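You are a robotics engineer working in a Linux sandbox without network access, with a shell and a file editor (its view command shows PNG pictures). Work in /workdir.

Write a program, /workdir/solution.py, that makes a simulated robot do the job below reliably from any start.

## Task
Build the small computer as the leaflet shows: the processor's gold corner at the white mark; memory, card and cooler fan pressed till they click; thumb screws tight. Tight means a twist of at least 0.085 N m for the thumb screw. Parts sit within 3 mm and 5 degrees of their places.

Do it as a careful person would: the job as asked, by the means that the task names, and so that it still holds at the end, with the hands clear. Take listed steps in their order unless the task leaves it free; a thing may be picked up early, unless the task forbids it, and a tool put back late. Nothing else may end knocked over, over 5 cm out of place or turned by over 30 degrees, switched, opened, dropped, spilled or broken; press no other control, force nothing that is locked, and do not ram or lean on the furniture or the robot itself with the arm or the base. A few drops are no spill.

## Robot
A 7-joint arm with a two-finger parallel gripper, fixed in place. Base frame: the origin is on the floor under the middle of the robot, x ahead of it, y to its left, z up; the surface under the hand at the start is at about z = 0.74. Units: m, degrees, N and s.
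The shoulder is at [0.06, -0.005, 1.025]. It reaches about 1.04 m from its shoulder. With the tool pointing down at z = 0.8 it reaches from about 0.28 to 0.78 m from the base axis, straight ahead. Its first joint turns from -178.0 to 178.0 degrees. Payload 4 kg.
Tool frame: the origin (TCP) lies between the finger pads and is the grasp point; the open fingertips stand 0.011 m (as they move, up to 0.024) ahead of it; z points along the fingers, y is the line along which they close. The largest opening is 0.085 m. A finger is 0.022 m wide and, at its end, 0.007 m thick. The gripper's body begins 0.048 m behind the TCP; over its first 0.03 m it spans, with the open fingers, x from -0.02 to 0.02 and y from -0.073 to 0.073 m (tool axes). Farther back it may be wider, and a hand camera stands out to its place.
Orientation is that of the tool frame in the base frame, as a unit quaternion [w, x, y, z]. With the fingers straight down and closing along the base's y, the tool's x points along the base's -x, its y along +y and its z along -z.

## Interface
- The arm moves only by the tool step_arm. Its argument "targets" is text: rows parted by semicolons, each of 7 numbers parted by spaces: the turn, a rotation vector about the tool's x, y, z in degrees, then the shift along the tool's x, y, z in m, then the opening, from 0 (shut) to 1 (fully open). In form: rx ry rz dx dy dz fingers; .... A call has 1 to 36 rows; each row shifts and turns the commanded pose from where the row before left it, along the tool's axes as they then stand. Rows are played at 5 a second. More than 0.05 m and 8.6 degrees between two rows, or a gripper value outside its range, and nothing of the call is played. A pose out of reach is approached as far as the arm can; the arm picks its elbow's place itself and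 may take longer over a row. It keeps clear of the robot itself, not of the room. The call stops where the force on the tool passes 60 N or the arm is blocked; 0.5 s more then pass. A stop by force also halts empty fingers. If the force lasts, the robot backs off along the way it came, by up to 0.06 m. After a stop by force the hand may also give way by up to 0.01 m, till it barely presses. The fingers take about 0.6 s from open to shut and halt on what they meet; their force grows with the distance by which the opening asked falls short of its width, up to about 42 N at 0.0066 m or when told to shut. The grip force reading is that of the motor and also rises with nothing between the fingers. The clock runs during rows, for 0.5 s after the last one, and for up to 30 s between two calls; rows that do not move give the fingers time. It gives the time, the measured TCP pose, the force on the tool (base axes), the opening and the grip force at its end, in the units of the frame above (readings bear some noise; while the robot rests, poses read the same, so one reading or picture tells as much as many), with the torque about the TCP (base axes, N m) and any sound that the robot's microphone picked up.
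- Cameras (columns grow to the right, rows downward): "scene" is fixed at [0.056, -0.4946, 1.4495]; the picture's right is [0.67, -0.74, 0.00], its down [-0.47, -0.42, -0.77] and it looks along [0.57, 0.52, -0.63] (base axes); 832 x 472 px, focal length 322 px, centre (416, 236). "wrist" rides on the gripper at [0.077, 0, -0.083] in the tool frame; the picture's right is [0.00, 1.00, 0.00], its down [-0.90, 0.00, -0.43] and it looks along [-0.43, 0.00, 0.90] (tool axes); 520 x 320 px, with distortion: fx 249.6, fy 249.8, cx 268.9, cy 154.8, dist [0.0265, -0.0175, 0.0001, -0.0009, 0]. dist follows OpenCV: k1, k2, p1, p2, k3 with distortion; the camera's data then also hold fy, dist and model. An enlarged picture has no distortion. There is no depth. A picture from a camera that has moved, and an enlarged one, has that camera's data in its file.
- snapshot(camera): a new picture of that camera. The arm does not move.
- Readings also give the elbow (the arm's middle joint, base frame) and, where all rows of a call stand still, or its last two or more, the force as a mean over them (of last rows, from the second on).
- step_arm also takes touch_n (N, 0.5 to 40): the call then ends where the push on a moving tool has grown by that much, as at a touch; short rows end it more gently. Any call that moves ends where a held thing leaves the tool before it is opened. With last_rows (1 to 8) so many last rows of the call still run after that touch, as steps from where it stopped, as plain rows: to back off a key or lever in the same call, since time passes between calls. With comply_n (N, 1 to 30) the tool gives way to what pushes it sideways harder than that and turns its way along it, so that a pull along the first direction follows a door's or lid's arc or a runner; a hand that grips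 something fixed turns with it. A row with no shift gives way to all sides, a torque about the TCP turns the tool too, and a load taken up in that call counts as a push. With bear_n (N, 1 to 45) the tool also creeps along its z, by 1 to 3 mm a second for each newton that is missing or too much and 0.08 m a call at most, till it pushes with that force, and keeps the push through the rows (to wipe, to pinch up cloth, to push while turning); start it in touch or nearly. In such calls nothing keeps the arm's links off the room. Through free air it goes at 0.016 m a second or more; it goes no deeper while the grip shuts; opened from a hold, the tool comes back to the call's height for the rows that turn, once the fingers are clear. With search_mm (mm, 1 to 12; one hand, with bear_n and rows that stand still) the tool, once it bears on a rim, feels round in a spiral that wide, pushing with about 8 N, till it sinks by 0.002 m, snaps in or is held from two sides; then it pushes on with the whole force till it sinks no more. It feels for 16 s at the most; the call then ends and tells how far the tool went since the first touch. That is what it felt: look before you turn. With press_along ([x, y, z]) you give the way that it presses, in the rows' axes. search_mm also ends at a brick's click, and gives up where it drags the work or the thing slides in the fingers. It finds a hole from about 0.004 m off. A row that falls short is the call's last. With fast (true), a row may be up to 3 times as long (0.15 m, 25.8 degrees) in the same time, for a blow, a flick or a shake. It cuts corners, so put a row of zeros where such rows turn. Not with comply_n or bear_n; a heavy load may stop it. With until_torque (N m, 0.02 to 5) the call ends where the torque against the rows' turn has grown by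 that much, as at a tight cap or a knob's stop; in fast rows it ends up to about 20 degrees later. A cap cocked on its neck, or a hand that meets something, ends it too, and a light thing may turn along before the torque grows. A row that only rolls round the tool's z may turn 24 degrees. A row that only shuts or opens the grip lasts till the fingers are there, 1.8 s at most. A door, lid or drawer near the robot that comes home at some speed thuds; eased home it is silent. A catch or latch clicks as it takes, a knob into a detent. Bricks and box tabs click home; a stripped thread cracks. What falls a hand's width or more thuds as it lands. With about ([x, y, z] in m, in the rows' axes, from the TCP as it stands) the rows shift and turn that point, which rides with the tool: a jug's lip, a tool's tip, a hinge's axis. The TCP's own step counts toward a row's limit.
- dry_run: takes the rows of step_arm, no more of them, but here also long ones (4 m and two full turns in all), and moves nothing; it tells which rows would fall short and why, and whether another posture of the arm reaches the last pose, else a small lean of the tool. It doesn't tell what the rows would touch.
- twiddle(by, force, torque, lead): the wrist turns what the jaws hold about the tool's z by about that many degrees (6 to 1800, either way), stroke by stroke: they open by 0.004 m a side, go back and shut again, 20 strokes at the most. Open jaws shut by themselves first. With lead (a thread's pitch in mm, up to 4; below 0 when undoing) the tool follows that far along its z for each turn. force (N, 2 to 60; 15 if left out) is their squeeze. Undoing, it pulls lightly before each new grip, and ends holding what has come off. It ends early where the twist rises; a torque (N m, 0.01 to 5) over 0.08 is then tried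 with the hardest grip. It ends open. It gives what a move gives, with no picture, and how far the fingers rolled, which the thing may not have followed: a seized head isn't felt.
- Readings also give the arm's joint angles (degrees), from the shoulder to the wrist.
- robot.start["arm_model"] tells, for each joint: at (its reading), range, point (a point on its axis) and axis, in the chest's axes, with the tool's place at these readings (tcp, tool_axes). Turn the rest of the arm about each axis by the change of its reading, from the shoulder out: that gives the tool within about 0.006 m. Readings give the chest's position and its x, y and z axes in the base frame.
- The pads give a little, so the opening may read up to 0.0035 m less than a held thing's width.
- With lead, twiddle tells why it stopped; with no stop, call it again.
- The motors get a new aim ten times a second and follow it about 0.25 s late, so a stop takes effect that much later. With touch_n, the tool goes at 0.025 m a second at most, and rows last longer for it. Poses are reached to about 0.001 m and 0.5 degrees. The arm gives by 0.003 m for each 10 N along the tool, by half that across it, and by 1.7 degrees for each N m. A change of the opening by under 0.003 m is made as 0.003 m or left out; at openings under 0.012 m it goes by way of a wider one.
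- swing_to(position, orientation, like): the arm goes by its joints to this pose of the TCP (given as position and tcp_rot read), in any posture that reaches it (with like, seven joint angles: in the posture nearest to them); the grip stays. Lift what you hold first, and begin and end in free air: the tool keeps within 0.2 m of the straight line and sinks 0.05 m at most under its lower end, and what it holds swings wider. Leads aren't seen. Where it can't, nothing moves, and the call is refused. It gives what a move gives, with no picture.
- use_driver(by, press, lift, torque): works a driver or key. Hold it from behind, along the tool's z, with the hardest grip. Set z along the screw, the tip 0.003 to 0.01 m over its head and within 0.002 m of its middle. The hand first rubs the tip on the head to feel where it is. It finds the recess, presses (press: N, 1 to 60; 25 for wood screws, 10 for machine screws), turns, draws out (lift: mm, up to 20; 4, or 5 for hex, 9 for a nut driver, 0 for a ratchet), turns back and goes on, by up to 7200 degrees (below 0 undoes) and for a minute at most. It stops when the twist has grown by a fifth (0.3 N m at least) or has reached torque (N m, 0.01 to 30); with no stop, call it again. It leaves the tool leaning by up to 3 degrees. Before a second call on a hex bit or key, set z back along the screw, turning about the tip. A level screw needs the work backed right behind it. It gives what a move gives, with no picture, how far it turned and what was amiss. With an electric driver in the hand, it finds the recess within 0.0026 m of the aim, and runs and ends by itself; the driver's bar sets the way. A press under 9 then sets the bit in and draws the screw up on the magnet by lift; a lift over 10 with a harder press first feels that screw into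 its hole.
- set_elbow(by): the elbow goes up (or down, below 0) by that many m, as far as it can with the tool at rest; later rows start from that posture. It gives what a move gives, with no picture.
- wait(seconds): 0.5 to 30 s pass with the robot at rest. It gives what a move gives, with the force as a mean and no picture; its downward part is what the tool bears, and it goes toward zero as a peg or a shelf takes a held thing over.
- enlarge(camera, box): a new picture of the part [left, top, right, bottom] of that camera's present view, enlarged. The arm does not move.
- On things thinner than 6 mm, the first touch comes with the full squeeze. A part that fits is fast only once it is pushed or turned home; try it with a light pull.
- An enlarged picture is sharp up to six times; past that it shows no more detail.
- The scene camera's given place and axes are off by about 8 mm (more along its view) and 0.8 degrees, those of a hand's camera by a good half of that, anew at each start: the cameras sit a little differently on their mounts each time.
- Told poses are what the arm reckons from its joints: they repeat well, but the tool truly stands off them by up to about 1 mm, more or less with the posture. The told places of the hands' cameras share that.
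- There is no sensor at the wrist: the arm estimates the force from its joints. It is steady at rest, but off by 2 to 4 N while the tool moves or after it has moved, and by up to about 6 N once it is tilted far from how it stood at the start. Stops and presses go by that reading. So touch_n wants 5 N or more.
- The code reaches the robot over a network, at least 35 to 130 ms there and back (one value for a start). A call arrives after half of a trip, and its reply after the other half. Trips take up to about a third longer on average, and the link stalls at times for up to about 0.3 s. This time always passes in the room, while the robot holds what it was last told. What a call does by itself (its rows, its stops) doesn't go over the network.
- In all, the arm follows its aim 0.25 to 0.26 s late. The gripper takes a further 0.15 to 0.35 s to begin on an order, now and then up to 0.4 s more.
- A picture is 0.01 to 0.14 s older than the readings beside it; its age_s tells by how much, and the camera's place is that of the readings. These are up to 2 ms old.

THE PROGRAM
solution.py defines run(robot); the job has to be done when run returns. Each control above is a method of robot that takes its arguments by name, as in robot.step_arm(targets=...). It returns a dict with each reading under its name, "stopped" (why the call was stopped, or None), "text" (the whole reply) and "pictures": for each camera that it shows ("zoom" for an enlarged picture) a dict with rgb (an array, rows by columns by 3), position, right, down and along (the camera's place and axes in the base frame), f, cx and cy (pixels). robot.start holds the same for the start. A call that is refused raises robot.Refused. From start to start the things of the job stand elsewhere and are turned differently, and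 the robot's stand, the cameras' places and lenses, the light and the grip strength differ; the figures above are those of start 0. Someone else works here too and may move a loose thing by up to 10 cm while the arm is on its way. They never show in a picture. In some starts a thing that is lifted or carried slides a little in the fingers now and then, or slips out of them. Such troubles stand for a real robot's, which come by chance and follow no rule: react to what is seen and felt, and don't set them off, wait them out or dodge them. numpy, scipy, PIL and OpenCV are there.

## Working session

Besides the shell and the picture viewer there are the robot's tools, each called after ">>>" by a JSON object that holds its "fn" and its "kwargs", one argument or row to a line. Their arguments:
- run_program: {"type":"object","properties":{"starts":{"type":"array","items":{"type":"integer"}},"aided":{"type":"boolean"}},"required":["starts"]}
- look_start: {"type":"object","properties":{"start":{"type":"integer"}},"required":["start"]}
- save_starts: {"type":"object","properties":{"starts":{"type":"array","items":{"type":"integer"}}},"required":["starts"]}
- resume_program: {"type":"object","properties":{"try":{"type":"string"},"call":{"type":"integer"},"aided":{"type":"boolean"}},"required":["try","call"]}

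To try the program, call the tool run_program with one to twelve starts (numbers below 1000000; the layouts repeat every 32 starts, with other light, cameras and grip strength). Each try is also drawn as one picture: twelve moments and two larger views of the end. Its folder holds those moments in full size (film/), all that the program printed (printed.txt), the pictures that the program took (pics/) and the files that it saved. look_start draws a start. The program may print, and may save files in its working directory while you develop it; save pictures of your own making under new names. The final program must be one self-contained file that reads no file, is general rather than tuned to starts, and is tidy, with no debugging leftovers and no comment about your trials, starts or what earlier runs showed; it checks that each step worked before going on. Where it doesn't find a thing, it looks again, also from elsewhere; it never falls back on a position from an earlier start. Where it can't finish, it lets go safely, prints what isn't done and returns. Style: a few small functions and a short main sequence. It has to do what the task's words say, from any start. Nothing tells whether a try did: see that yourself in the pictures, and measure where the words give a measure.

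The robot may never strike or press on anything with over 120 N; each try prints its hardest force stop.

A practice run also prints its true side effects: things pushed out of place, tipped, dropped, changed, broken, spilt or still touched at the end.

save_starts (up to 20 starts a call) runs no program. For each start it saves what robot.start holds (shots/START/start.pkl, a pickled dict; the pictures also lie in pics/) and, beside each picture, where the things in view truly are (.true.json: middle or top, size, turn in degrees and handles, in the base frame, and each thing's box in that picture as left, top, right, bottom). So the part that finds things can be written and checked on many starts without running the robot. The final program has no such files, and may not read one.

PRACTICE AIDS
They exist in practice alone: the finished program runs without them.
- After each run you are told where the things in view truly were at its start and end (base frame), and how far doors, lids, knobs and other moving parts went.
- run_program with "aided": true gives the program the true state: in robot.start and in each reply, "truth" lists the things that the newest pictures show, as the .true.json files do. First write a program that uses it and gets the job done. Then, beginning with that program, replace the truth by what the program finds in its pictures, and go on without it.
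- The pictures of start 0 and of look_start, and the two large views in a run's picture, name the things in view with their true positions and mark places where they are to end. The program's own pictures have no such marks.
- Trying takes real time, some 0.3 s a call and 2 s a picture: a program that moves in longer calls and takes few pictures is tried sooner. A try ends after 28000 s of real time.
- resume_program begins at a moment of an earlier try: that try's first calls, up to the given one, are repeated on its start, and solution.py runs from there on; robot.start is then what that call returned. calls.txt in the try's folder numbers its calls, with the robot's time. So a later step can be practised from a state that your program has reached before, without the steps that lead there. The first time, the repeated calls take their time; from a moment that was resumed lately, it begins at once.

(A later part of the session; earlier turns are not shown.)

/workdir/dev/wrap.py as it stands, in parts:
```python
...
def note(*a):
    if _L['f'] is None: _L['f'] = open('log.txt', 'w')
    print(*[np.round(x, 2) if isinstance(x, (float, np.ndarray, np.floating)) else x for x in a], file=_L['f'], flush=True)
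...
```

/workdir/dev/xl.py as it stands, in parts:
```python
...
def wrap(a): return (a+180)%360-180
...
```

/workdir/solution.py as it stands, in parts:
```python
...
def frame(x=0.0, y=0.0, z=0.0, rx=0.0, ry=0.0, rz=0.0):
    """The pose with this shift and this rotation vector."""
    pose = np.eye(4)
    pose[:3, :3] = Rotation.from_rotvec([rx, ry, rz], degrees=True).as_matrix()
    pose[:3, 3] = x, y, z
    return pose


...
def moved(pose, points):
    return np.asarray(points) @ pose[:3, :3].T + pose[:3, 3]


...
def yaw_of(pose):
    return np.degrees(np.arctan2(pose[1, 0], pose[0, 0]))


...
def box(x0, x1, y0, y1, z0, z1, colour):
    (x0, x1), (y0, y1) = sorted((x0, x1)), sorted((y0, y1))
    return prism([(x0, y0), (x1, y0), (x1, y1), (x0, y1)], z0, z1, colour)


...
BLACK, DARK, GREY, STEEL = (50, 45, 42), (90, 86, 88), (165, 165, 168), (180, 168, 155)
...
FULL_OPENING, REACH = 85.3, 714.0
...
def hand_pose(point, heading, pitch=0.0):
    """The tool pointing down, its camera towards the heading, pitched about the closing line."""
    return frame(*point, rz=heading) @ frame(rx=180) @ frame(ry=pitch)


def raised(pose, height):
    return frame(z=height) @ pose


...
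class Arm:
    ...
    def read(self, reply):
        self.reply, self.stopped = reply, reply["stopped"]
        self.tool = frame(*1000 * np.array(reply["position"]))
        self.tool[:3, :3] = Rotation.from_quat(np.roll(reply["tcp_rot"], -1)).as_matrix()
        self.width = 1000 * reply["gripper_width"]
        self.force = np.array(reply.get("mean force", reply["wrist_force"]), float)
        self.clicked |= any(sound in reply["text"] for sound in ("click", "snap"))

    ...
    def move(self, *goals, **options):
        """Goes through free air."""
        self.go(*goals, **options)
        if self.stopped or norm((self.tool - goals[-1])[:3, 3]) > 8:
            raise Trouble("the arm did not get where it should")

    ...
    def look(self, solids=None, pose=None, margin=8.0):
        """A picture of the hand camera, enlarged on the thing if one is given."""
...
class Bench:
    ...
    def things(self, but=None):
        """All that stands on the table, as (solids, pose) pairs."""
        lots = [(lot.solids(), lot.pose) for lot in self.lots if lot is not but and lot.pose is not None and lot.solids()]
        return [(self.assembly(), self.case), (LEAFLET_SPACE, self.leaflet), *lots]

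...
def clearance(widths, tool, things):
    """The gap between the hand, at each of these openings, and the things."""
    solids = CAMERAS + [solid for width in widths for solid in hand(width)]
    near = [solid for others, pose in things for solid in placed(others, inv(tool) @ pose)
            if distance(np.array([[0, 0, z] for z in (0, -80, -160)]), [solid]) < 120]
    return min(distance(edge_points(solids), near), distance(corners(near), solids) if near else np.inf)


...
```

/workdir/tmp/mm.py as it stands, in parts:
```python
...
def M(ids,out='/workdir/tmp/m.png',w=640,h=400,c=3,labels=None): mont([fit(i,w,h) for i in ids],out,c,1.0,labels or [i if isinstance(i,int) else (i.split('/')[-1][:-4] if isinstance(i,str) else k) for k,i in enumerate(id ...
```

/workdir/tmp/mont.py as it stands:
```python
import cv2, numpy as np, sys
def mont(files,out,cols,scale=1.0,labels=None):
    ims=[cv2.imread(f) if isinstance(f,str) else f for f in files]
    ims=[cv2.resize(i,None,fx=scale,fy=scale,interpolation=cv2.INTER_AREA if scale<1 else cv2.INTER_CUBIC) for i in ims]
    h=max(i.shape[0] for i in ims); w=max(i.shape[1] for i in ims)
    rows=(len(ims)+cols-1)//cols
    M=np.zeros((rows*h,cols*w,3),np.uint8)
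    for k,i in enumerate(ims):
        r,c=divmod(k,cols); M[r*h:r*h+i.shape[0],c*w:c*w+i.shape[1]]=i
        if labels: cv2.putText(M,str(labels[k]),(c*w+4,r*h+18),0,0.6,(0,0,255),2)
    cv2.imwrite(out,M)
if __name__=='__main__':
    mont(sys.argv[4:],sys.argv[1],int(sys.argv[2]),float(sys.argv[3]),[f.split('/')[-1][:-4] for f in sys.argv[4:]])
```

```bash
cd /workdir && cat src/g_steps.py dev/wrap.py build.sh dev/lg.sh dev/fp.py dev/heldtruth.py
```

```text
# ---------------------------------------------------------------- picking and placing

Plan = namedtuple("Plan", "hold width opening turn")


def clearance(widths, tool, things):
    """The gap between the hand, at each of these openings, and the things."""
    solids = CAMERAS + [solid for width in widths for solid in hand(width)]
    near = [solid for others, pose in things for solid in placed(others, inv(tool) @ pose)
            if distance(np.array([[0, 0, z] for z in (0, -80, -160)]), [solid]) < 120]
    return min(distance(edge_points(solids), near), distance(corners(near), solids) if near else np.inf)


def holds(kind):
    """All ways to hold a part, as (cost, the tool in the part's frame, width)."""
    for grip in kind.grips:
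        for heading, depth, slide, pitch in product(grip.headings, grip.depths, range(-grip.slide, grip.slide + 1, 10),
                                                    range(-grip.pitch, grip.pitch + 1, 5)):
            lean = np.radians(pitch)
            middle = [slide + (depth / 2) * np.tan(lean), 0, 11 * abs(np.sin(lean)) - depth]
            tool = frame(*grip.point, rz=heading) @ hand_pose(middle, 0, pitch) @ frame(z=-fingertip(grip.width))
            yield abs(pitch) / 8 + (slide / 15) ** 2 + (grip.depths[0] - depth) / 4, tool, grip.width


def plan_grip(bench, kind, pose, others, goal):
    """The plainest hold that the arm can reach, with room for the hand, both at the part and at its goal."""
    options = []
    for (cost, hold, width), turn in product(holds(kind), range(0, 360, 360 // kind.symmetry)):
        tools = pose @ hold, goal @ frame(rz=turn) @ hold
        if all(norm(wrist_of(raised(tool, 50)) - SHOULDER) < REACH for tool in tools):
            options.append((cost + sum((wrist_roll(tool) / 130) ** 4 for tool in tools), len(options), hold, width, turn, tools))
    table, best = (TABLE_TOP, frame()), (-np.inf, None)
    for cost, _, hold, width, turn, tools in sorted(options):
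        if -cost < best[0]:
            break
        for spare in (12, 5):
            opening = max(width + spare, 13)
            gap = clearance((width, opening), tools[0], [table, *others])
            if gap > 0.5:
                gap = min(gap, 1.5 + clearance((width, max(width + 4, 13)), tools[1], bench.things()[:2]))
            merit = -cost - 2 * max(3 - gap, 0) - (spare < 12)
            if gap > 0.5 and merit > best[0]:
                best = merit, Plan(hold, width, opening, turn)
    if best[1] is None:
        raise Trouble("there is no way to take hold of it")
    return best[1]


def goal_of(bench, step):
    return bench.case @ next(pose for name, _, pose in bench.built if name == step.host) @ step.place


def approach(bench, lot, seat, plan):
    """Hovers over a part and measures it from there."""
    arm, pose = bench.arm, lot.pose @ seat
    tool = pose @ plan.hold
    arm.opening = plan.opening + 20
    bench.travel(raised(tool, max(45, TABLE_Z + 105 - tool[2, 3])), rest=4)
    picture = arm.look(lot.kind.solids, pose, 12)
    picture.blockers += bench.things(but=lot)
    pose, match = fit([picture], lot.kind.solids, pose, [3, 3, 0.3, 0, 0, 2 * (lot.kind.symmetry < 12)], [(lot.solids(but=seat), lot.pose)])
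    if match < 0.35:
        lot.pose = None
        raise Trouble("it is not where it was")
    return pose


def pick(bench, step):
    """Takes the next part of the step's kind; gives the plan and the part's pose in the hand."""
    arm, lot = bench.arm, locate(bench, step.kind)
    seat = min(lot.seats, key=lambda seat: norm((lot.pose @ seat)[:3, 3] - SHOULDER))
    others = [*bench.things(but=lot), (lot.solids(but=seat), lot.pose)]
    plan = plan_grip(bench, lot.kind, lot.pose @ seat, others, goal_of(bench, step))
    tool = approach(bench, lot, seat, plan) @ plan.hold
    thin = step.kind == "processor"
    arm.opening = plan.width + 3.6 if thin else plan.opening
    arm.move(raised(tool, arm.tool[2, 3] - tool[2, 3] - 10))
    arm.go(raised(tool, 4), pace=5.0, touch_n=8)
    if arm.stopped:
        raise Trouble("the fingers met something")
    arm.align(raised(tool, 4 * thin))
    if thin:
        arm.shift([0, 0, -8], 0.8, touch_n=5)
    note("felt", offsets(inv(tool) @ arm.tool))
    held = inv(plan.hold @ frame(*offsets(inv(tool) @ arm.tool) * [1, 0, 1, 0, 1, 0]))
    arm.grip(plan.width - 2.2 if thin else 0)
    if abs(arm.width - plan.width + 0.5) > 2.5:
        raise Trouble("the fingers did not close on it")
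    arm.shift([0, 0, 25], 4.0)
    lot.seats = [other for other in lot.seats if other is not seat]
    return plan, held


def measure_held(arm, solids, held):
    """The part's pose in the hand; only a clear change counts as a slide between the pads."""
    picture, inside = arm.look(solids, arm.tool @ held), placed(solids, held)
    steady, match = fit([picture], inside, arm.tool, [1.5, 0.5, 0, 0, 0, 0])
    slid, better = fit([picture], inside, arm.tool, [3, 0.5, 4, 0, 4, 0])
    change = offsets(inv(steady) @ slid)
    if better > match + 0.03 and max(abs(change[2]), abs(change[4])) > 1.2:
        steady, match = slid, better
    return inv(arm.tool) @ steady @ held, match


def measure_case(bench, near, blockers=()):
    """Corrects the case's pose by a picture of what is built near a pose."""
    picture = bench.arm.look([box(-90, 90, -90, 90, 0, 1, GREY)], near)
    picture.blockers += blockers
    pose, match = fit([picture], bench.assembly(), bench.case, [2, 2, 0.5, 0, 0, 0.4])
    if match > 0.35 and len(outline(picture, bench.assembly(), pose).points) > 150:
        bench.case = pose


def tighten(bench):
    arm = bench.arm
    for _ in range(6):
        arm.read(arm.robot.twiddle(by=1800, force=15, torque=0.1, lead=1.0))
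        if arm.stopped:
            return


def place(bench, step, plan, held):
    arm, solids = bench.arm, KINDS[step.kind].solids

    def tool_for(height):
        return raised(goal_of(bench, step) @ frame(rz=plan.turn) @ inv(held), height)

    def error():
        return offsets(inv(goal_of(bench, step) @ frame(rz=plan.turn)) @ arm.tool @ held)

    below = arm.tool[2, 3] - moved(arm.tool @ held, corners(solids))[:, 2].min()
    bench.travel(tool_for(step.entry + 25), below, rest=4)
    held, match = measure_held(arm, solids, held)
    if match < 0.25:
        raise Trouble("it is not in the hand")
    measure_case(bench, goal_of(bench, step), [(solids, arm.tool @ held)])
    arm.align(tool_for(step.entry + 2))
    arm.clicked, unloaded = False, arm.force
    arm.shift([0, 0, -step.entry - 4], 1.2, touch_n=7)
    note("depth", error())
    if error()[2] > {"screw": 6.5, "click": 5}.get(step.fastening, 2.5):
        arm.play([STILL] * 4, bear_n=9, search_mm=3, press_along=list(-arm.tool[2, :3]))
        note("searched", error())
    if step.fastening == "click":
        arm.press(50, unloaded)
        note("pressed", error(), arm.clicked)
        arm.shift([0, 0, 0.3 * max(arm.force[2] - unloaded[2] - 3, 0)], 3.0)
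    if step.fastening == "screw":
        tighten(bench)
        note("turned", error())
    arm.grip(max(plan.width + 4, 13) + 4 * (step.fastening == "screw"))
    arm.shift([0, 0, 25], 5.0)
    arm.opening = FULL_OPENING
    arm.move(raised(arm.tool, 45), rest=4)
    goal = goal_of(bench, step) @ frame(rz=plan.turn)
    measure_case(bench, goal, [(solids, goal)])
    goal = goal_of(bench, step) @ frame(rz=plan.turn)
    pose, match = fit([arm.look(solids, goal)], solids, goal, [2, 2, 3, 1, 1, 1], [(bench.assembly(), bench.case)])
    note("result", offsets(inv(goal) @ pose), match)
    bench.built.append((step.kind, solids, inv(bench.case) @ pose))


def prepare(robot):
    arm = Arm(robot)
    bench = Bench(arm, calibrate_camera(arm, find_case(arm)))
    survey(bench)
    return bench


def install(bench, step):
    for attempt in range(3):
        try:
            grasp = pick(bench, step)
            break
        except Trouble as trouble:
            note("TROUBLE", trouble)
            if attempt == 2:
                raise
            bench.arm.grip(max(bench.arm.width + 10, 13))
            bench.arm.shift([0, 0, 40], 8.0)
    place(bench, step, *grasp)


def run(robot):
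    bench = prepare(robot)
    for step in STEPS:
        install(bench, step)




# ======== DEV ONLY ========
import os, sys, time, pickle, traceback, inspect as _insp, json
np.set_printoptions(suppress=True, linewidth=220, precision=2)
cv2.setNumThreads(1)
_L = {'f': None, 'n': 0, 'pic': 0, 'truth': {}, 't': 0}
def note(*a):
    if _L['f'] is None: _L['f'] = open('log.txt', 'w')
    print(*[np.round(x, 2) if isinstance(x, (float, np.ndarray, np.floating)) else x for x in a], file=_L['f'], flush=True)
_fit = fit
def fit(pictures, solids, pose, spread, around=()):
    t = time.process_time(); q, m = _fit(pictures, solids, pose, spread, around); who = _insp.stack()[1].function
    if who.startswith('<'): who = _insp.stack()[2].function
    _L['pic'] += 1
    note('   fit#%d' % _L['pic'], who, 'd', offsets(inv(pose) @ q), 'm', m, 'cpu %.1f' % (time.process_time() - t))
    if len(pictures) == 1:
        p = pictures[0]; l = outline(p, solids, q, around, 6); im = p.rgb[..., ::-1].astype(np.uint8).copy()
        if len(l.points):
            uv = p.pixels(moved(inv(p.pose) @ q, l.points)); g, w = edge_gaps(l, uv, 1.2)
            for u, k in zip(uv, w): cv2.circle(im, (int(u[0] * 16), int(u[1] * 16)), 13, (0, 255, 0) if k > .4 else (255, 0, 255), -1, cv2.LINE_AA, 4)
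        os.makedirs('fits', exist_ok=True); cv2.imwrite('fits/%03d.jpg' % _L['pic'], im)
        pk = dict(p.__dict__); pk['rgb'] = p.rgb.astype(np.uint8)
        tup = lambda S: [tuple(s) for s in S]
        pk['blockers'] = [(tup(S), w) for S, w in p.blockers]
        pickle.dump((pk, tup(solids), pose, spread, [(tup(S), w) for S, w in around], q, m), open('fits/%03d.pkl' % _L['pic'], 'wb'))
    return q, m
_ce = colour_errors
def colour_errors(*a):
    e = _ce(*a); note('   colour_errors', e); return e
_pg = plan_grip
def plan_grip(*a):
    t = time.process_time(); p = _pg(*a); note('   plan', pose_terms(p.hold), p[1:], 'cpu %.1f' % (time.process_time() - t)); return p
class Spy:
    def __init__(s, robot): s.robot = robot; s.start = robot.start; s.Refused = robot.Refused
    def __getattr__(s, name):
        def call(**k):
            who = [f.function for f in _insp.stack()[1:6]]
            r = getattr(s.robot, name)(**k); _L['n'] += 1
            for t in r.get('truth') or []: _L['truth'].setdefault(_L['n'], []).append({a: b for a, b in t.items() if 'box' not in a})
            if 'heard' in r['text']: note('KEYS', list(r))
            if name != 'enlarge':
                _L['t'] = r.get('time', _L['t']); extra = {a: b for a, b in k.items() if a not in ('targets', 'position', 'orientation', 'like', 'press_along')}
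                odd = [l for l in r['text'].split('\n') if not l.split(':')[0] in ('time', 'position', 'tcp_rot', 'wrist_force', 'moment', 'gripper_width', 'grasp_force', 'joint angles', 'elbow', 'chest position', 'chest axes')]
                note('  c%d' % _L['n'], '%.0fs' % _L['t'], name if name != 'step_arm' else '<'.join(w for w in who[1:4]), len(k.get('targets', '').split(';')), extra or '', 1000 * np.array(r['position']), 'F', r['wrist_force'], 'M', r['moment'], 'w %.1f' % (1000 * r['gripper_width']), 'g', r['grasp_force'], 'j3,7', r['joint angles'][2::4], ('STOP ' + str(r['stopped'])) if r['stopped'] else '', ' | '.join(odd)[:600])
            return r
        return call
def _save(bench, k):
    a = bench.arm
    pickle.dump(dict(k=k, n=_L['n'], camera=a.camera, mount=a.mount, lens=a.lens, opening=a.opening,
                     bench={key: v for key, v in bench.__dict__.items() if key not in ('arm', 'built', 'lots')}, lots=[(l.name, l.pose, l.seats, bool(l.stand)) for l in bench.lots], built=[(n, p) for n, _, p in bench.built]), open('state%02d.pkl' % k, 'wb'))
_prepare, _install = prepare, install
def prepare(robot):
    if CFG.get('resume'):
        st = pickle.load(open(CFG['resume'], 'rb')); a = Arm.__new__(Arm); a.robot, a.clicked = robot, False
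        a.read(robot.wait(seconds=0.5)); a.camera, a.mount, a.lens, a.opening = st['camera'], st['mount'], st['lens'], st['opening']
        bench = Bench(a, None); bench.lots = []
        for n, p, seats, stand in st['lots']: l = Lot(n); l.pose, l.seats, l.stand = p, seats, l.stand if stand else []; bench.lots.append(l)
        bench.__dict__.update(st['bench']); bench.built = [(n, CASE if n == 'case' else KINDS[n].solids, p) for n, p in st['built']]
        _L['n'] += st['n']; del STEPS[:st['k']]; _L['k'] = st['k']
    else:
        bench = _prepare(robot); _L['k'] = 0
        note('mount', offsets(bench.arm.mount), 'case', offsets(bench.case), 'leaflet', offsets(inv(bench.case) @ bench.leaflet))
        for l in bench.lots: note('  lot', l.name, None if l.pose is None else offsets(l.pose)[[0, 1, 5]])
    if 'count' in CFG: del STEPS[CFG['count']:]
    return bench
def install(bench, step):
    if _L['k'] in CFG.get('skip', ()): _L['k'] += 1; return
    _save(bench, _L['k']); note('== step', _L['k'], step.kind, 'after call', _L['n'], 'cpu %.0f' % time.process_time()); _L['k'] += 1
    r = _install(bench, step); _save(bench, _L['k']); return r
_run = run
def run(robot):
    t = time.time(); note('keys', list(robot.start))
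    try: _run(Spy(robot))
    except Exception as e:
        note(traceback.format_exc()); print('EXC', repr(e), 'step', _L.get('k'))
    note('END real %.0f cpu %.0f' % (time.time() - t, time.process_time())); pickle.dump(_L['truth'], open('truth.pkl', 'wb'))
#!/bin/bash
# build.sh final | build.sh '{cfg}'
cd /workdir; cat src/[a-z]_*.py > solution.py
if [ "$1" != final ]; then echo "CFG = ${1:-dict()}" >> solution.py; cat dev/wrap.py >> solution.py; fi
python -c "import ast;ast.parse(open('solution.py').read())"
#!/bin/bash
# short view of a log: lg.sh RUN from-step [width]
sed -e 's/mean force: \[[^]]*\] *|* *//' -e 's/joints allow a turn about the tool.s z of: \[[^]]*\]//g' -e 's/j3,7 \[[^]]*\]//' -e 's/the force on the tool changed by as much as was asked; the commanded pose now lies on the row.s line, as far along as the tool got/TOUCH/g' -e 's/| stopped in.*//' -e 's/ M \[[^]]*\]//' -e 's/ cpu [0-9.]*$//' -e "s/<install//g" -e 's/-0\. /0 /g;s/-0\.\]/0]/g' -e 's/  */ /g' runs/$1/log.txt | sed -n "/== step ${2:-0} /,\$p" | sed '/^Traceback/,/^[A-Za-z]*: /{/^[A-Za-z]*: /!d}' | grep -v -e 'go<move<' -e 'sight_pads' -e 'shift<pick 8' -e 'shift<place 7' -e ' pick 2' -e ' place 2' -e 'go<pick.*g 0.[0-9] *$' -e 'grip<place' -e 'fit.* survey' -e 'fit.* place d' | cut -c1-${3:-200}
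# load saved fits
import pickle,re,glob,sys,os
exec(open('/workdir/dev/mt.py').read().replace("V=pickle.load","V=0 and pickle.load").replace("+pickle.load(open('/workdir/runs/007_start15/views.pkl','rb'))",""))
for f in ('a_base','b_models','c_vision','d_detect'): exec(open(f'/workdir/src/{f}.py').read())
np.set_printoptions(suppress=True,linewidth=200,precision=2)
class F: pass
def loadfit(run,k):
    pk,S,pose,spread,around,q,m=pickle.load(open(f'/workdir/runs/{run}/fits/{k:03d}.pkl','rb'))
    un=lambda S:[Solid(*s) for s in S]
    p=Picture.__new__(Picture); p.__dict__.update(pk); p.rgb=p.rgb.astype(np.float32); p.blockers=[(un(S),w) for S,w in p.blockers]
    f=F(); f.pic,f.solids,f.pose,f.spread,f.around,f.q,f.m,f.run,f.k=p,un(S),pose,spread,[(un(S),w) for S,w in around],q,m,run,k
    return f
def listfits(run,who=None,kind=None):
    out=[];cur=None
    for l in open(f'/workdir/runs/{run}/log.txt'):
        m=re.match(r'== step (\d+) (.*) after',l)
        if m: cur=m.group(2)
        m=re.match(r' *fit#(\d+) (\w+)',l)
        if m and (who is None or m.group(2) in who) and (kind is None or cur==kind) and os.path.exists(f'/workdir/runs/{run}/fits/{int(m.group(1)):03d}.pkl'): out.append(int(m.group(1)))
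    return out
def rigid(A,B):
    a,b=A.mean(0),B.mean(0); U,_,Vt=np.linalg.svd((B-b).T@(A-a)); R=U@np.diag([1,1,np.linalg.det(U@Vt)])@Vt; T=np.eye(4); T[:3,:3]=R; T[:3,3]=b-R@a; return T
def tune2(text,obs,rounds=(4,3,2,1.5),dimprior=1.0):
    """obs: (pic, pose, prior sd (6), around)"""
    names=[];vals=[]
    def sub(m):
        s=m.group(1)
        if '=' in s: n,v=s.split('=')
        elif re.match(r'^-?[\d.]+$',s): n,v='_%d'%len(names),s
        else: return 'P[%d]'%names.index(s)
        names.append(n); vals.append(float(v)); return 'P[%d]'%(len(names)-1)
    expr=re.sub(r'\{([^}]*)\}',sub,text); code=compile('('+expr+')','m','eval'); vals=np.array(vals); n=len(vals)
    build=lambda P: eval(code,dict(globals(),P=P))
    cat=lambda S:(np.concatenate([s.starts for s in S]),np.concatenate([s.ends for s in S]))
    S=build(vals); W=np.array([offsets(inv(q)@fit([p],S,q,np.array(sd)*np.where(np.array(sd)>.6,1.5,0),ar)[0]) for p,q,sd,ar in obs]); v0=vals.copy()
    for reach in rounds:
      S=build(vals); L=[outline2(p,S,q@frame(*w),ar,4) for (p,q,sd,ar),w in zip(obs,W)]
      for it in range(4):
        a,b=cat(build(vals)); D=[]
        for k in range(n):
            u=vals.copy(); u[k]+=.01; a2,b2=cat(build(u)); D.append(((a2-a)/.01,(b2-b)/.01))
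        N=n+6*len(obs); H=np.zeros((N,N)); g=np.zeros(N); H[:n,:n]+=np.eye(n)/dimprior**2; g[:n]-=(vals-v0)/dimprior**2; ms=[]
        for i,(l,e,s) in enumerate(L):
            pts=a[e]+(b-a)[e]*s[:,None]; view=inv(l.picture.pose)@obs[i][1]
            pr=lambda w,pts=pts: l.picture.pixels(moved(view@frame(*w),pts))
            uv=pr(W[i]); gap,wt=edge_gaps(l,uv,reach); J=np.zeros((len(e),N)); ms.append(wt.mean()); sl=slice(n+6*i,n+6*i+6)
            J[:,sl]=np.einsum('nij,ni->nj',rates(pr,W[i]),l.across)
            for k,(da,db) in enumerate(D): J[:,k]=((pr(W[i],pts+.01*(da[e]+(db-da)[e]*s[:,None]))-uv)/.01*l.across).sum(1)
            wt=wt*min(1,30/len(wt)); H+=J.T@(J*wt[:,None]); g+=J.T@(gap*wt)
            sd=np.maximum(obs[i][2],1e-3); H[sl,sl]+=np.diag(1/sd**2); g[sl]-=W[i]/sd**2
        d=np.linalg.solve(H,g); vals=vals+d[:n]; W=W+d[n:].reshape(-1,6)
    sd=np.sqrt(np.diag(np.linalg.inv(H)))[:n]
    print(re.sub(r'P\[(\d+)\]',lambda m:'%.2f%s'%(vals[int(m.group(1))],'?' if sd[int(m.group(1))]>.25 else ''),expr)); print('match',np.round(ms,2)); print('mean',W.mean(0),'sd',W.std(0))
    return build(vals),[o[1]@frame(*w) for o,w in zip(obs,W)]
# where the held part truly is in the tool frame, call by call
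import pickle,re,sys,numpy as np
np.set_printoptions(suppress=True,precision=1,linewidth=200)
NAMES={'mainboard':'small mainboard','power unit':'slim power unit','memory':'blue memory module','thumb screw':'thumb screw','cooler fan':'cooler fan','processor':'new processor','cage':'twin drive cage','drive':'small hard drive','card':'network card','heatsink':'small heatsink','case fan':'white case fan'}
run=sys.argv[1]; T=pickle.load(open(f'/workdir/runs/{run}/truth.pkl','rb')); cur=None; out=[]
for l in open(f'/workdir/runs/{run}/log.txt'):
    m=re.match(r'== step (\d+) (.*) after',l)
    if m:
        if out: print(cur,*out)
        cur=m.group(2); out=[]
    m=re.match(r' *c(\d+) \S+ (\S+) .*?\[([-\d. ]+)\] F.* w ([\d.]+) g ([\d.]+)',l)
    if m and cur and float(m.group(5))>10 and 'press' not in m.group(2) and 'align' not in m.group(2):
        p=np.array(m.group(3).split(),float); c=[t for t in T.get(int(m.group(1)),[]) if t['name']==NAMES[cur]]
        if c:
            t=min(c,key=lambda t:np.linalg.norm(1000*np.array(t['centre'])-p)); d=1000*np.array(t['centre'])-p; a=np.radians(t['yaw'])
            out.append('(%.0f %.0f %.0f t%d)'%(d[0]*np.cos(a)+d[1]*np.sin(a),-d[0]*np.sin(a)+d[1]*np.cos(a),d[2],t['tilt']))
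print(cur,*out)
```

View /workdir/tmp/m.png

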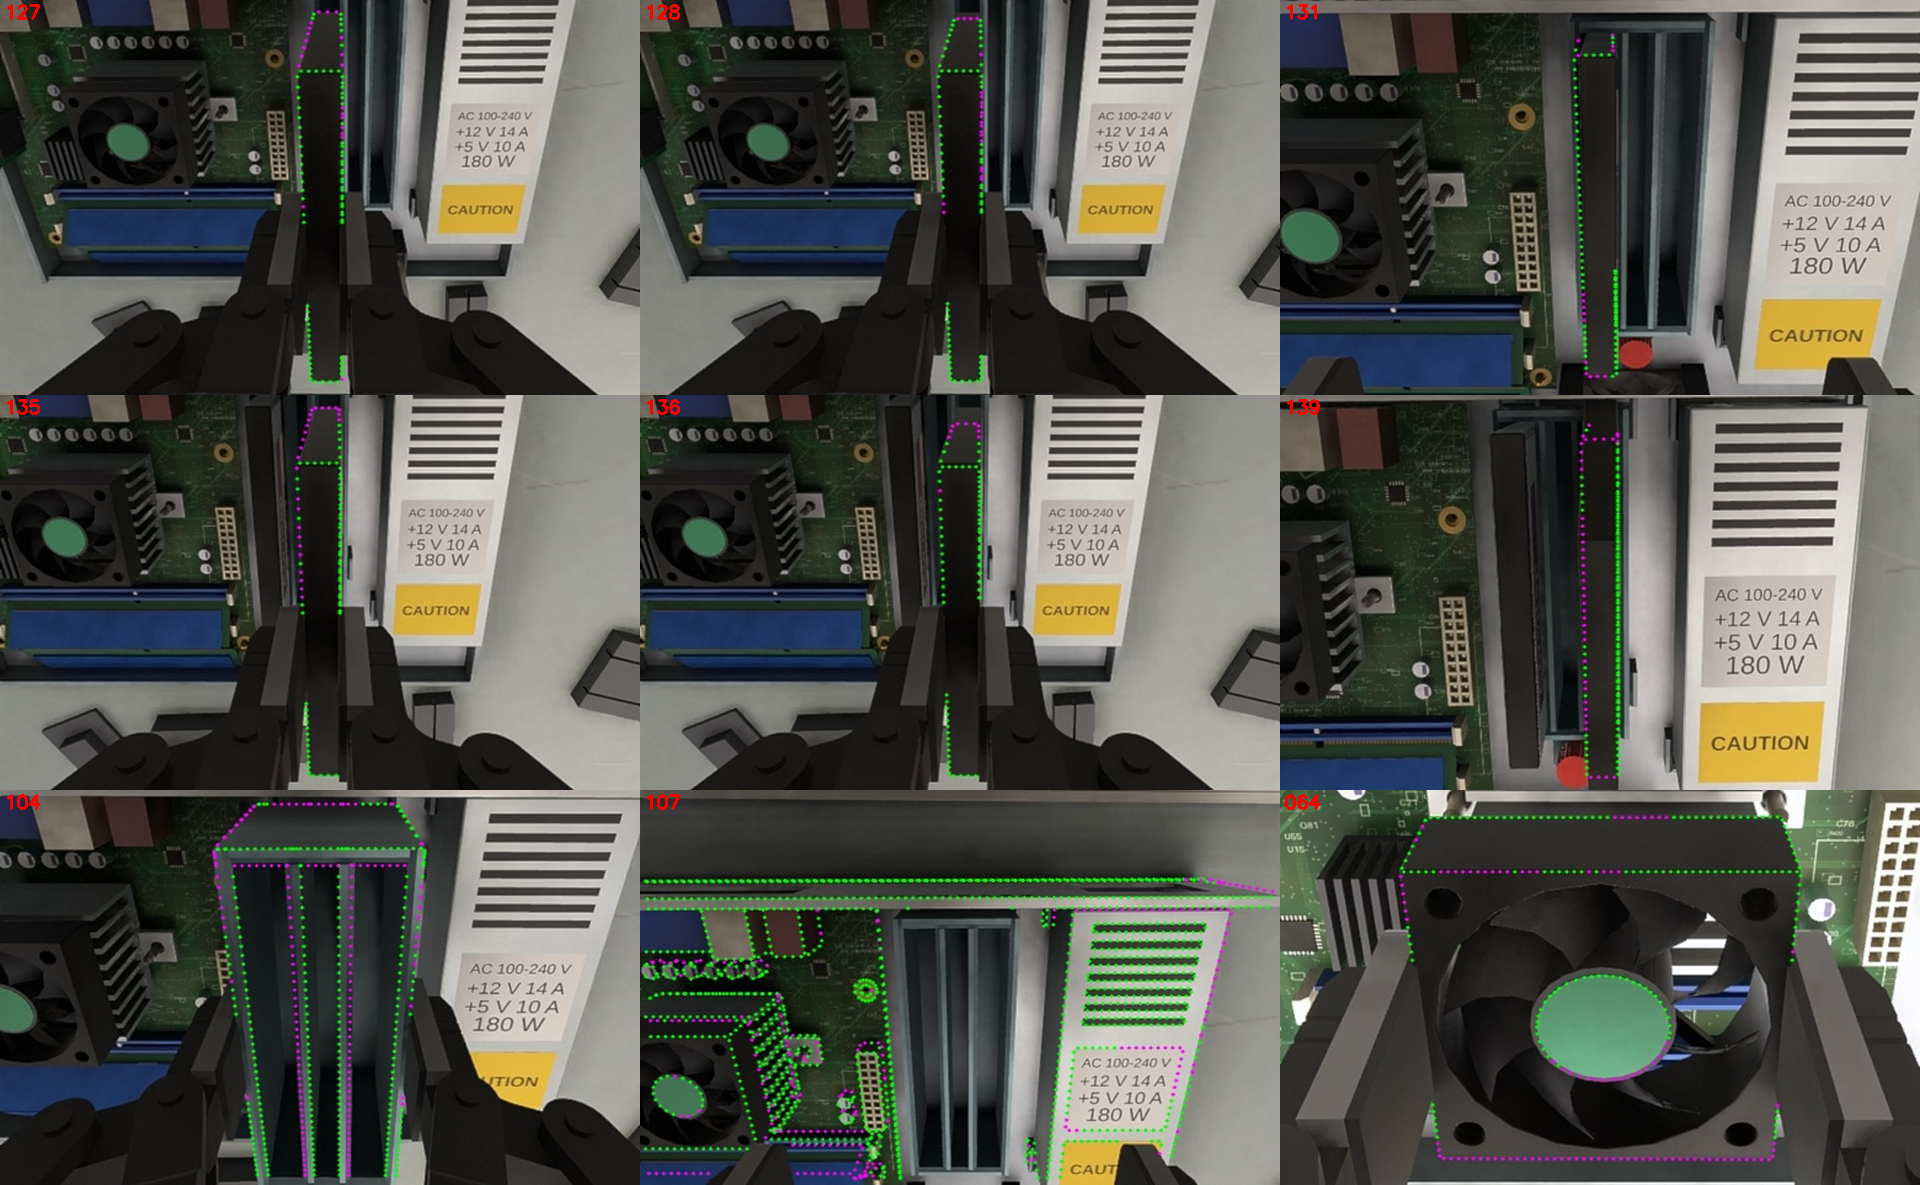

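```bash
cd /workdir && cat > build.sh <<'EOF'
#!/bin/bash
# build.sh final | build.sh '{cfg}' [experiment.py]
cd /workdir; cat src/[a-z]_*.py > solution.py
if [ "$1" != final ]; then echo "CFG = ${1:-dict()}" >> solution.py; cat dev/wrap.py $2 >> solution.py; fi
python -c "import ast;ast.parse(open('solution.py').read())"
EOF
cat > dev/e1.py <<'EOF'

def shot(arm, target, size, name):
    p = arm.look([box(-size, size, -size, size, 0, 1, GREY)], frame(*target), 0)
    cv2.imwrite(name + '.png', p.rgb[..., ::-1].astype(np.uint8)); pk = dict(p.__dict__); pk['rgb'] = p.rgb.astype(np.uint8); pk['blockers'] = []
    pickle.dump(pk, open(name + '.pkl', 'wb'))
def aim(arm, target, heading, pitch, dist, up=12):
    t = hand_pose([0, 0, 0], heading, pitch); c = t @ arm.camera @ arm.mount
    return frame(*(np.array(target) - moved(c, [0, -dist * np.tan(np.radians(up)), dist]))) @ t
def install(bench, step):
    arm = bench.arm; B = bench.case @ bench.built[1][2]; yaw = yaw_of(bench.case); arm.opening = FULL_OPENING; k = 0
    pickle.dump(B, open('B.pkl', 'wb'))
    for tgt, views in (((-62, -49, 6), ((90, -15), (90, 60), (180, -15), (0, -15))), ((74, -49, 6), ((90, -15), (90, 60), (180, -15), (0, 15))), ((-68, 60, 6), ((0, -15), (90, 25), (90, 60)))):
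        for h, p in views:
            T = moved(B, tgt); d = 170
            while True:
                tool = aim(arm, T, yaw + h, p, d)
                if clearance((85,), tool, bench.things()) > 15: break
                d += 10
            note('view', k, tgt, h, p, d)
            try: arm.move(raised(arm.tool, 40), raised(tool, 40), tool, rest=4)
            except Trouble: note('miss')
            shot(arm, T, 12, 'v%02d' % k); k += 1
EOF
./build.sh 'dict(count=1, resume="/workdir/runs/015_start1/state06.pkl")' dev/e1.py
```

```text
(no output)
```

>>> {"fn": "resume_program", "kwargs": {
  "try": "015_start1",
  "call": 162,
  "aided": true
}}

```text
start 1: the program ran to its end; ended at 332 s after 24 calls; force stops 0; side effects: none; picture: runs/016_start1/film.png
truly, at the start (base frame, m): small mainboard middle [0.169, 0.642, 0.768], turned -42.0 degrees; new processor middle [0.189, 0.369, 0.756], turned -20.0 degrees; small heatsink middle [0.118, 0.464, 0.757], turned 137.0 degrees; slim power unit middle [0.475, 0.024, 0.761], turned 41.0 degrees; twin drive cage middle [0.567, 0.265, 0.763], turned -22.0 degrees; small hard drive middle [0.693, 0.149, 0.78], turned -52.0 degrees; small hard drive middle [0.713, 0.122, 0.78], turned -52.0 degrees; white case fan middle [0.825, 0.222, 0.77], turned -140.0 degrees; thumb screw middle [0.248, 0.322, 0.763], turned -43.0 degrees; thumb screw middle [0.278, 0.294, 0.763], turned -43.0 degrees; thumb screw middle [0.309, 0.265, 0.763], turned -43.0 degrees; cooler fan middle [-0.022, 0.545, 0.747], turned -9.0 degrees; blue memory module middle [0.514, 0.108, 0.76], turned -61.0 degrees; blue memory module middle [0.542, 0.123, 0.76], turned -61.0 degrees; network card middle [0.386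, 0.189, 0.769], turned -40.0 degrees; memory stand middle [0.528, 0.116, 0.746], turned -61.0 degrees
truly, at the end (base frame, m): small mainboard middle [0.356, 0.462, 0.77], turned -45.0 degrees; small heatsink middle [0.379, 0.465, 0.782], turned 135.0 degrees; slim power unit middle [0.475, 0.024, 0.761], turned 41.0 degrees; twin drive cage middle [0.567, 0.265, 0.763], turned -22.0 degrees; small hard drive middle [0.693, 0.149, 0.78], turned -52.0 degrees; small hard drive middle [0.713, 0.122, 0.78], turned -52.0 degrees; white case fan middle [0.825, 0.222, 0.77], turned -140.0 degrees; thumb screw middle [0.309, 0.265, 0.763], turned -43.0 degrees; cooler fan middle [0.379, 0.465, 0.801], turned -45.0 degrees; blue memory module middle [0.514, 0.108, 0.76], turned -61.0 degrees; blue memory module middle [0.542, 0.123, 0.76], turned -61.0 degrees; network card middle [0.386, 0.189, 0.769], turned -40.0 degrees; processor rest middle [0.189, 0.369, 0.747], turned -20.0 degrees; small computer case middle [0.398, 0.407, 0.775], turned -45.0 degrees; screw stand middle [0.278, 0.294, 0.748], turned -43.0 degrees; board rest middle [0.169, 0.642, 0.747], turned -42.0 degrees
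```

```bash
cd /workdir && cat tmp/mm.py; grep -e view -e miss runs/016_start1/log.txt | cut -c1-100; python -c "
import sys; sys.path.insert(0,'tmp')
from mm import M
M(['runs/016_start1/v%02d.png'%k for k in range(11)])"
```

```text
import sys; sys.path.insert(0,'/workdir/tmp')
from mont import *
def fit(im,w,h):
    if isinstance(im,int): im=cv2.imread(f'/workdir/tmp/v{im:02d}.png')
    if isinstance(im,str): im=cv2.imread(im)
    s=min(w/im.shape[1],h/im.shape[0]); return cv2.resize(im,None,fx=s,fy=s,interpolation=cv2.INTER_AREA if s<1 else cv2.INTER_CUBIC)
def M(ids,out='/workdir/tmp/m.png',w=640,h=400,c=3,labels=None): mont([fit(i,w,h) for i in ids],out,c,1.0,labels or [i if isinstance(i,int) else (i.split('/')[-1][:-4] if isinstance(i,str) else k) for k,i in enumerate(ids)])
view 0 (-62, -49, 6) 90 -15 170
view 1 (-62, -49, 6) 90 60 190
miss
view 2 (-62, -49, 6) 180 -15 170
view 3 (-62, -49, 6) 0 -15 170
view 4 (74, -49, 6) 90 -15 170
view 5 (74, -49, 6) 90 60 220
miss
view 6 (74, -49, 6) 180 -15 170
view 7 (74, -49, 6) 0 15 170
view 8 (-68, 60, 6) 0 -15 170
view 9 (-68, 60, 6) 90 25 180
view 10 (-68, 60, 6) 90 60 200
```

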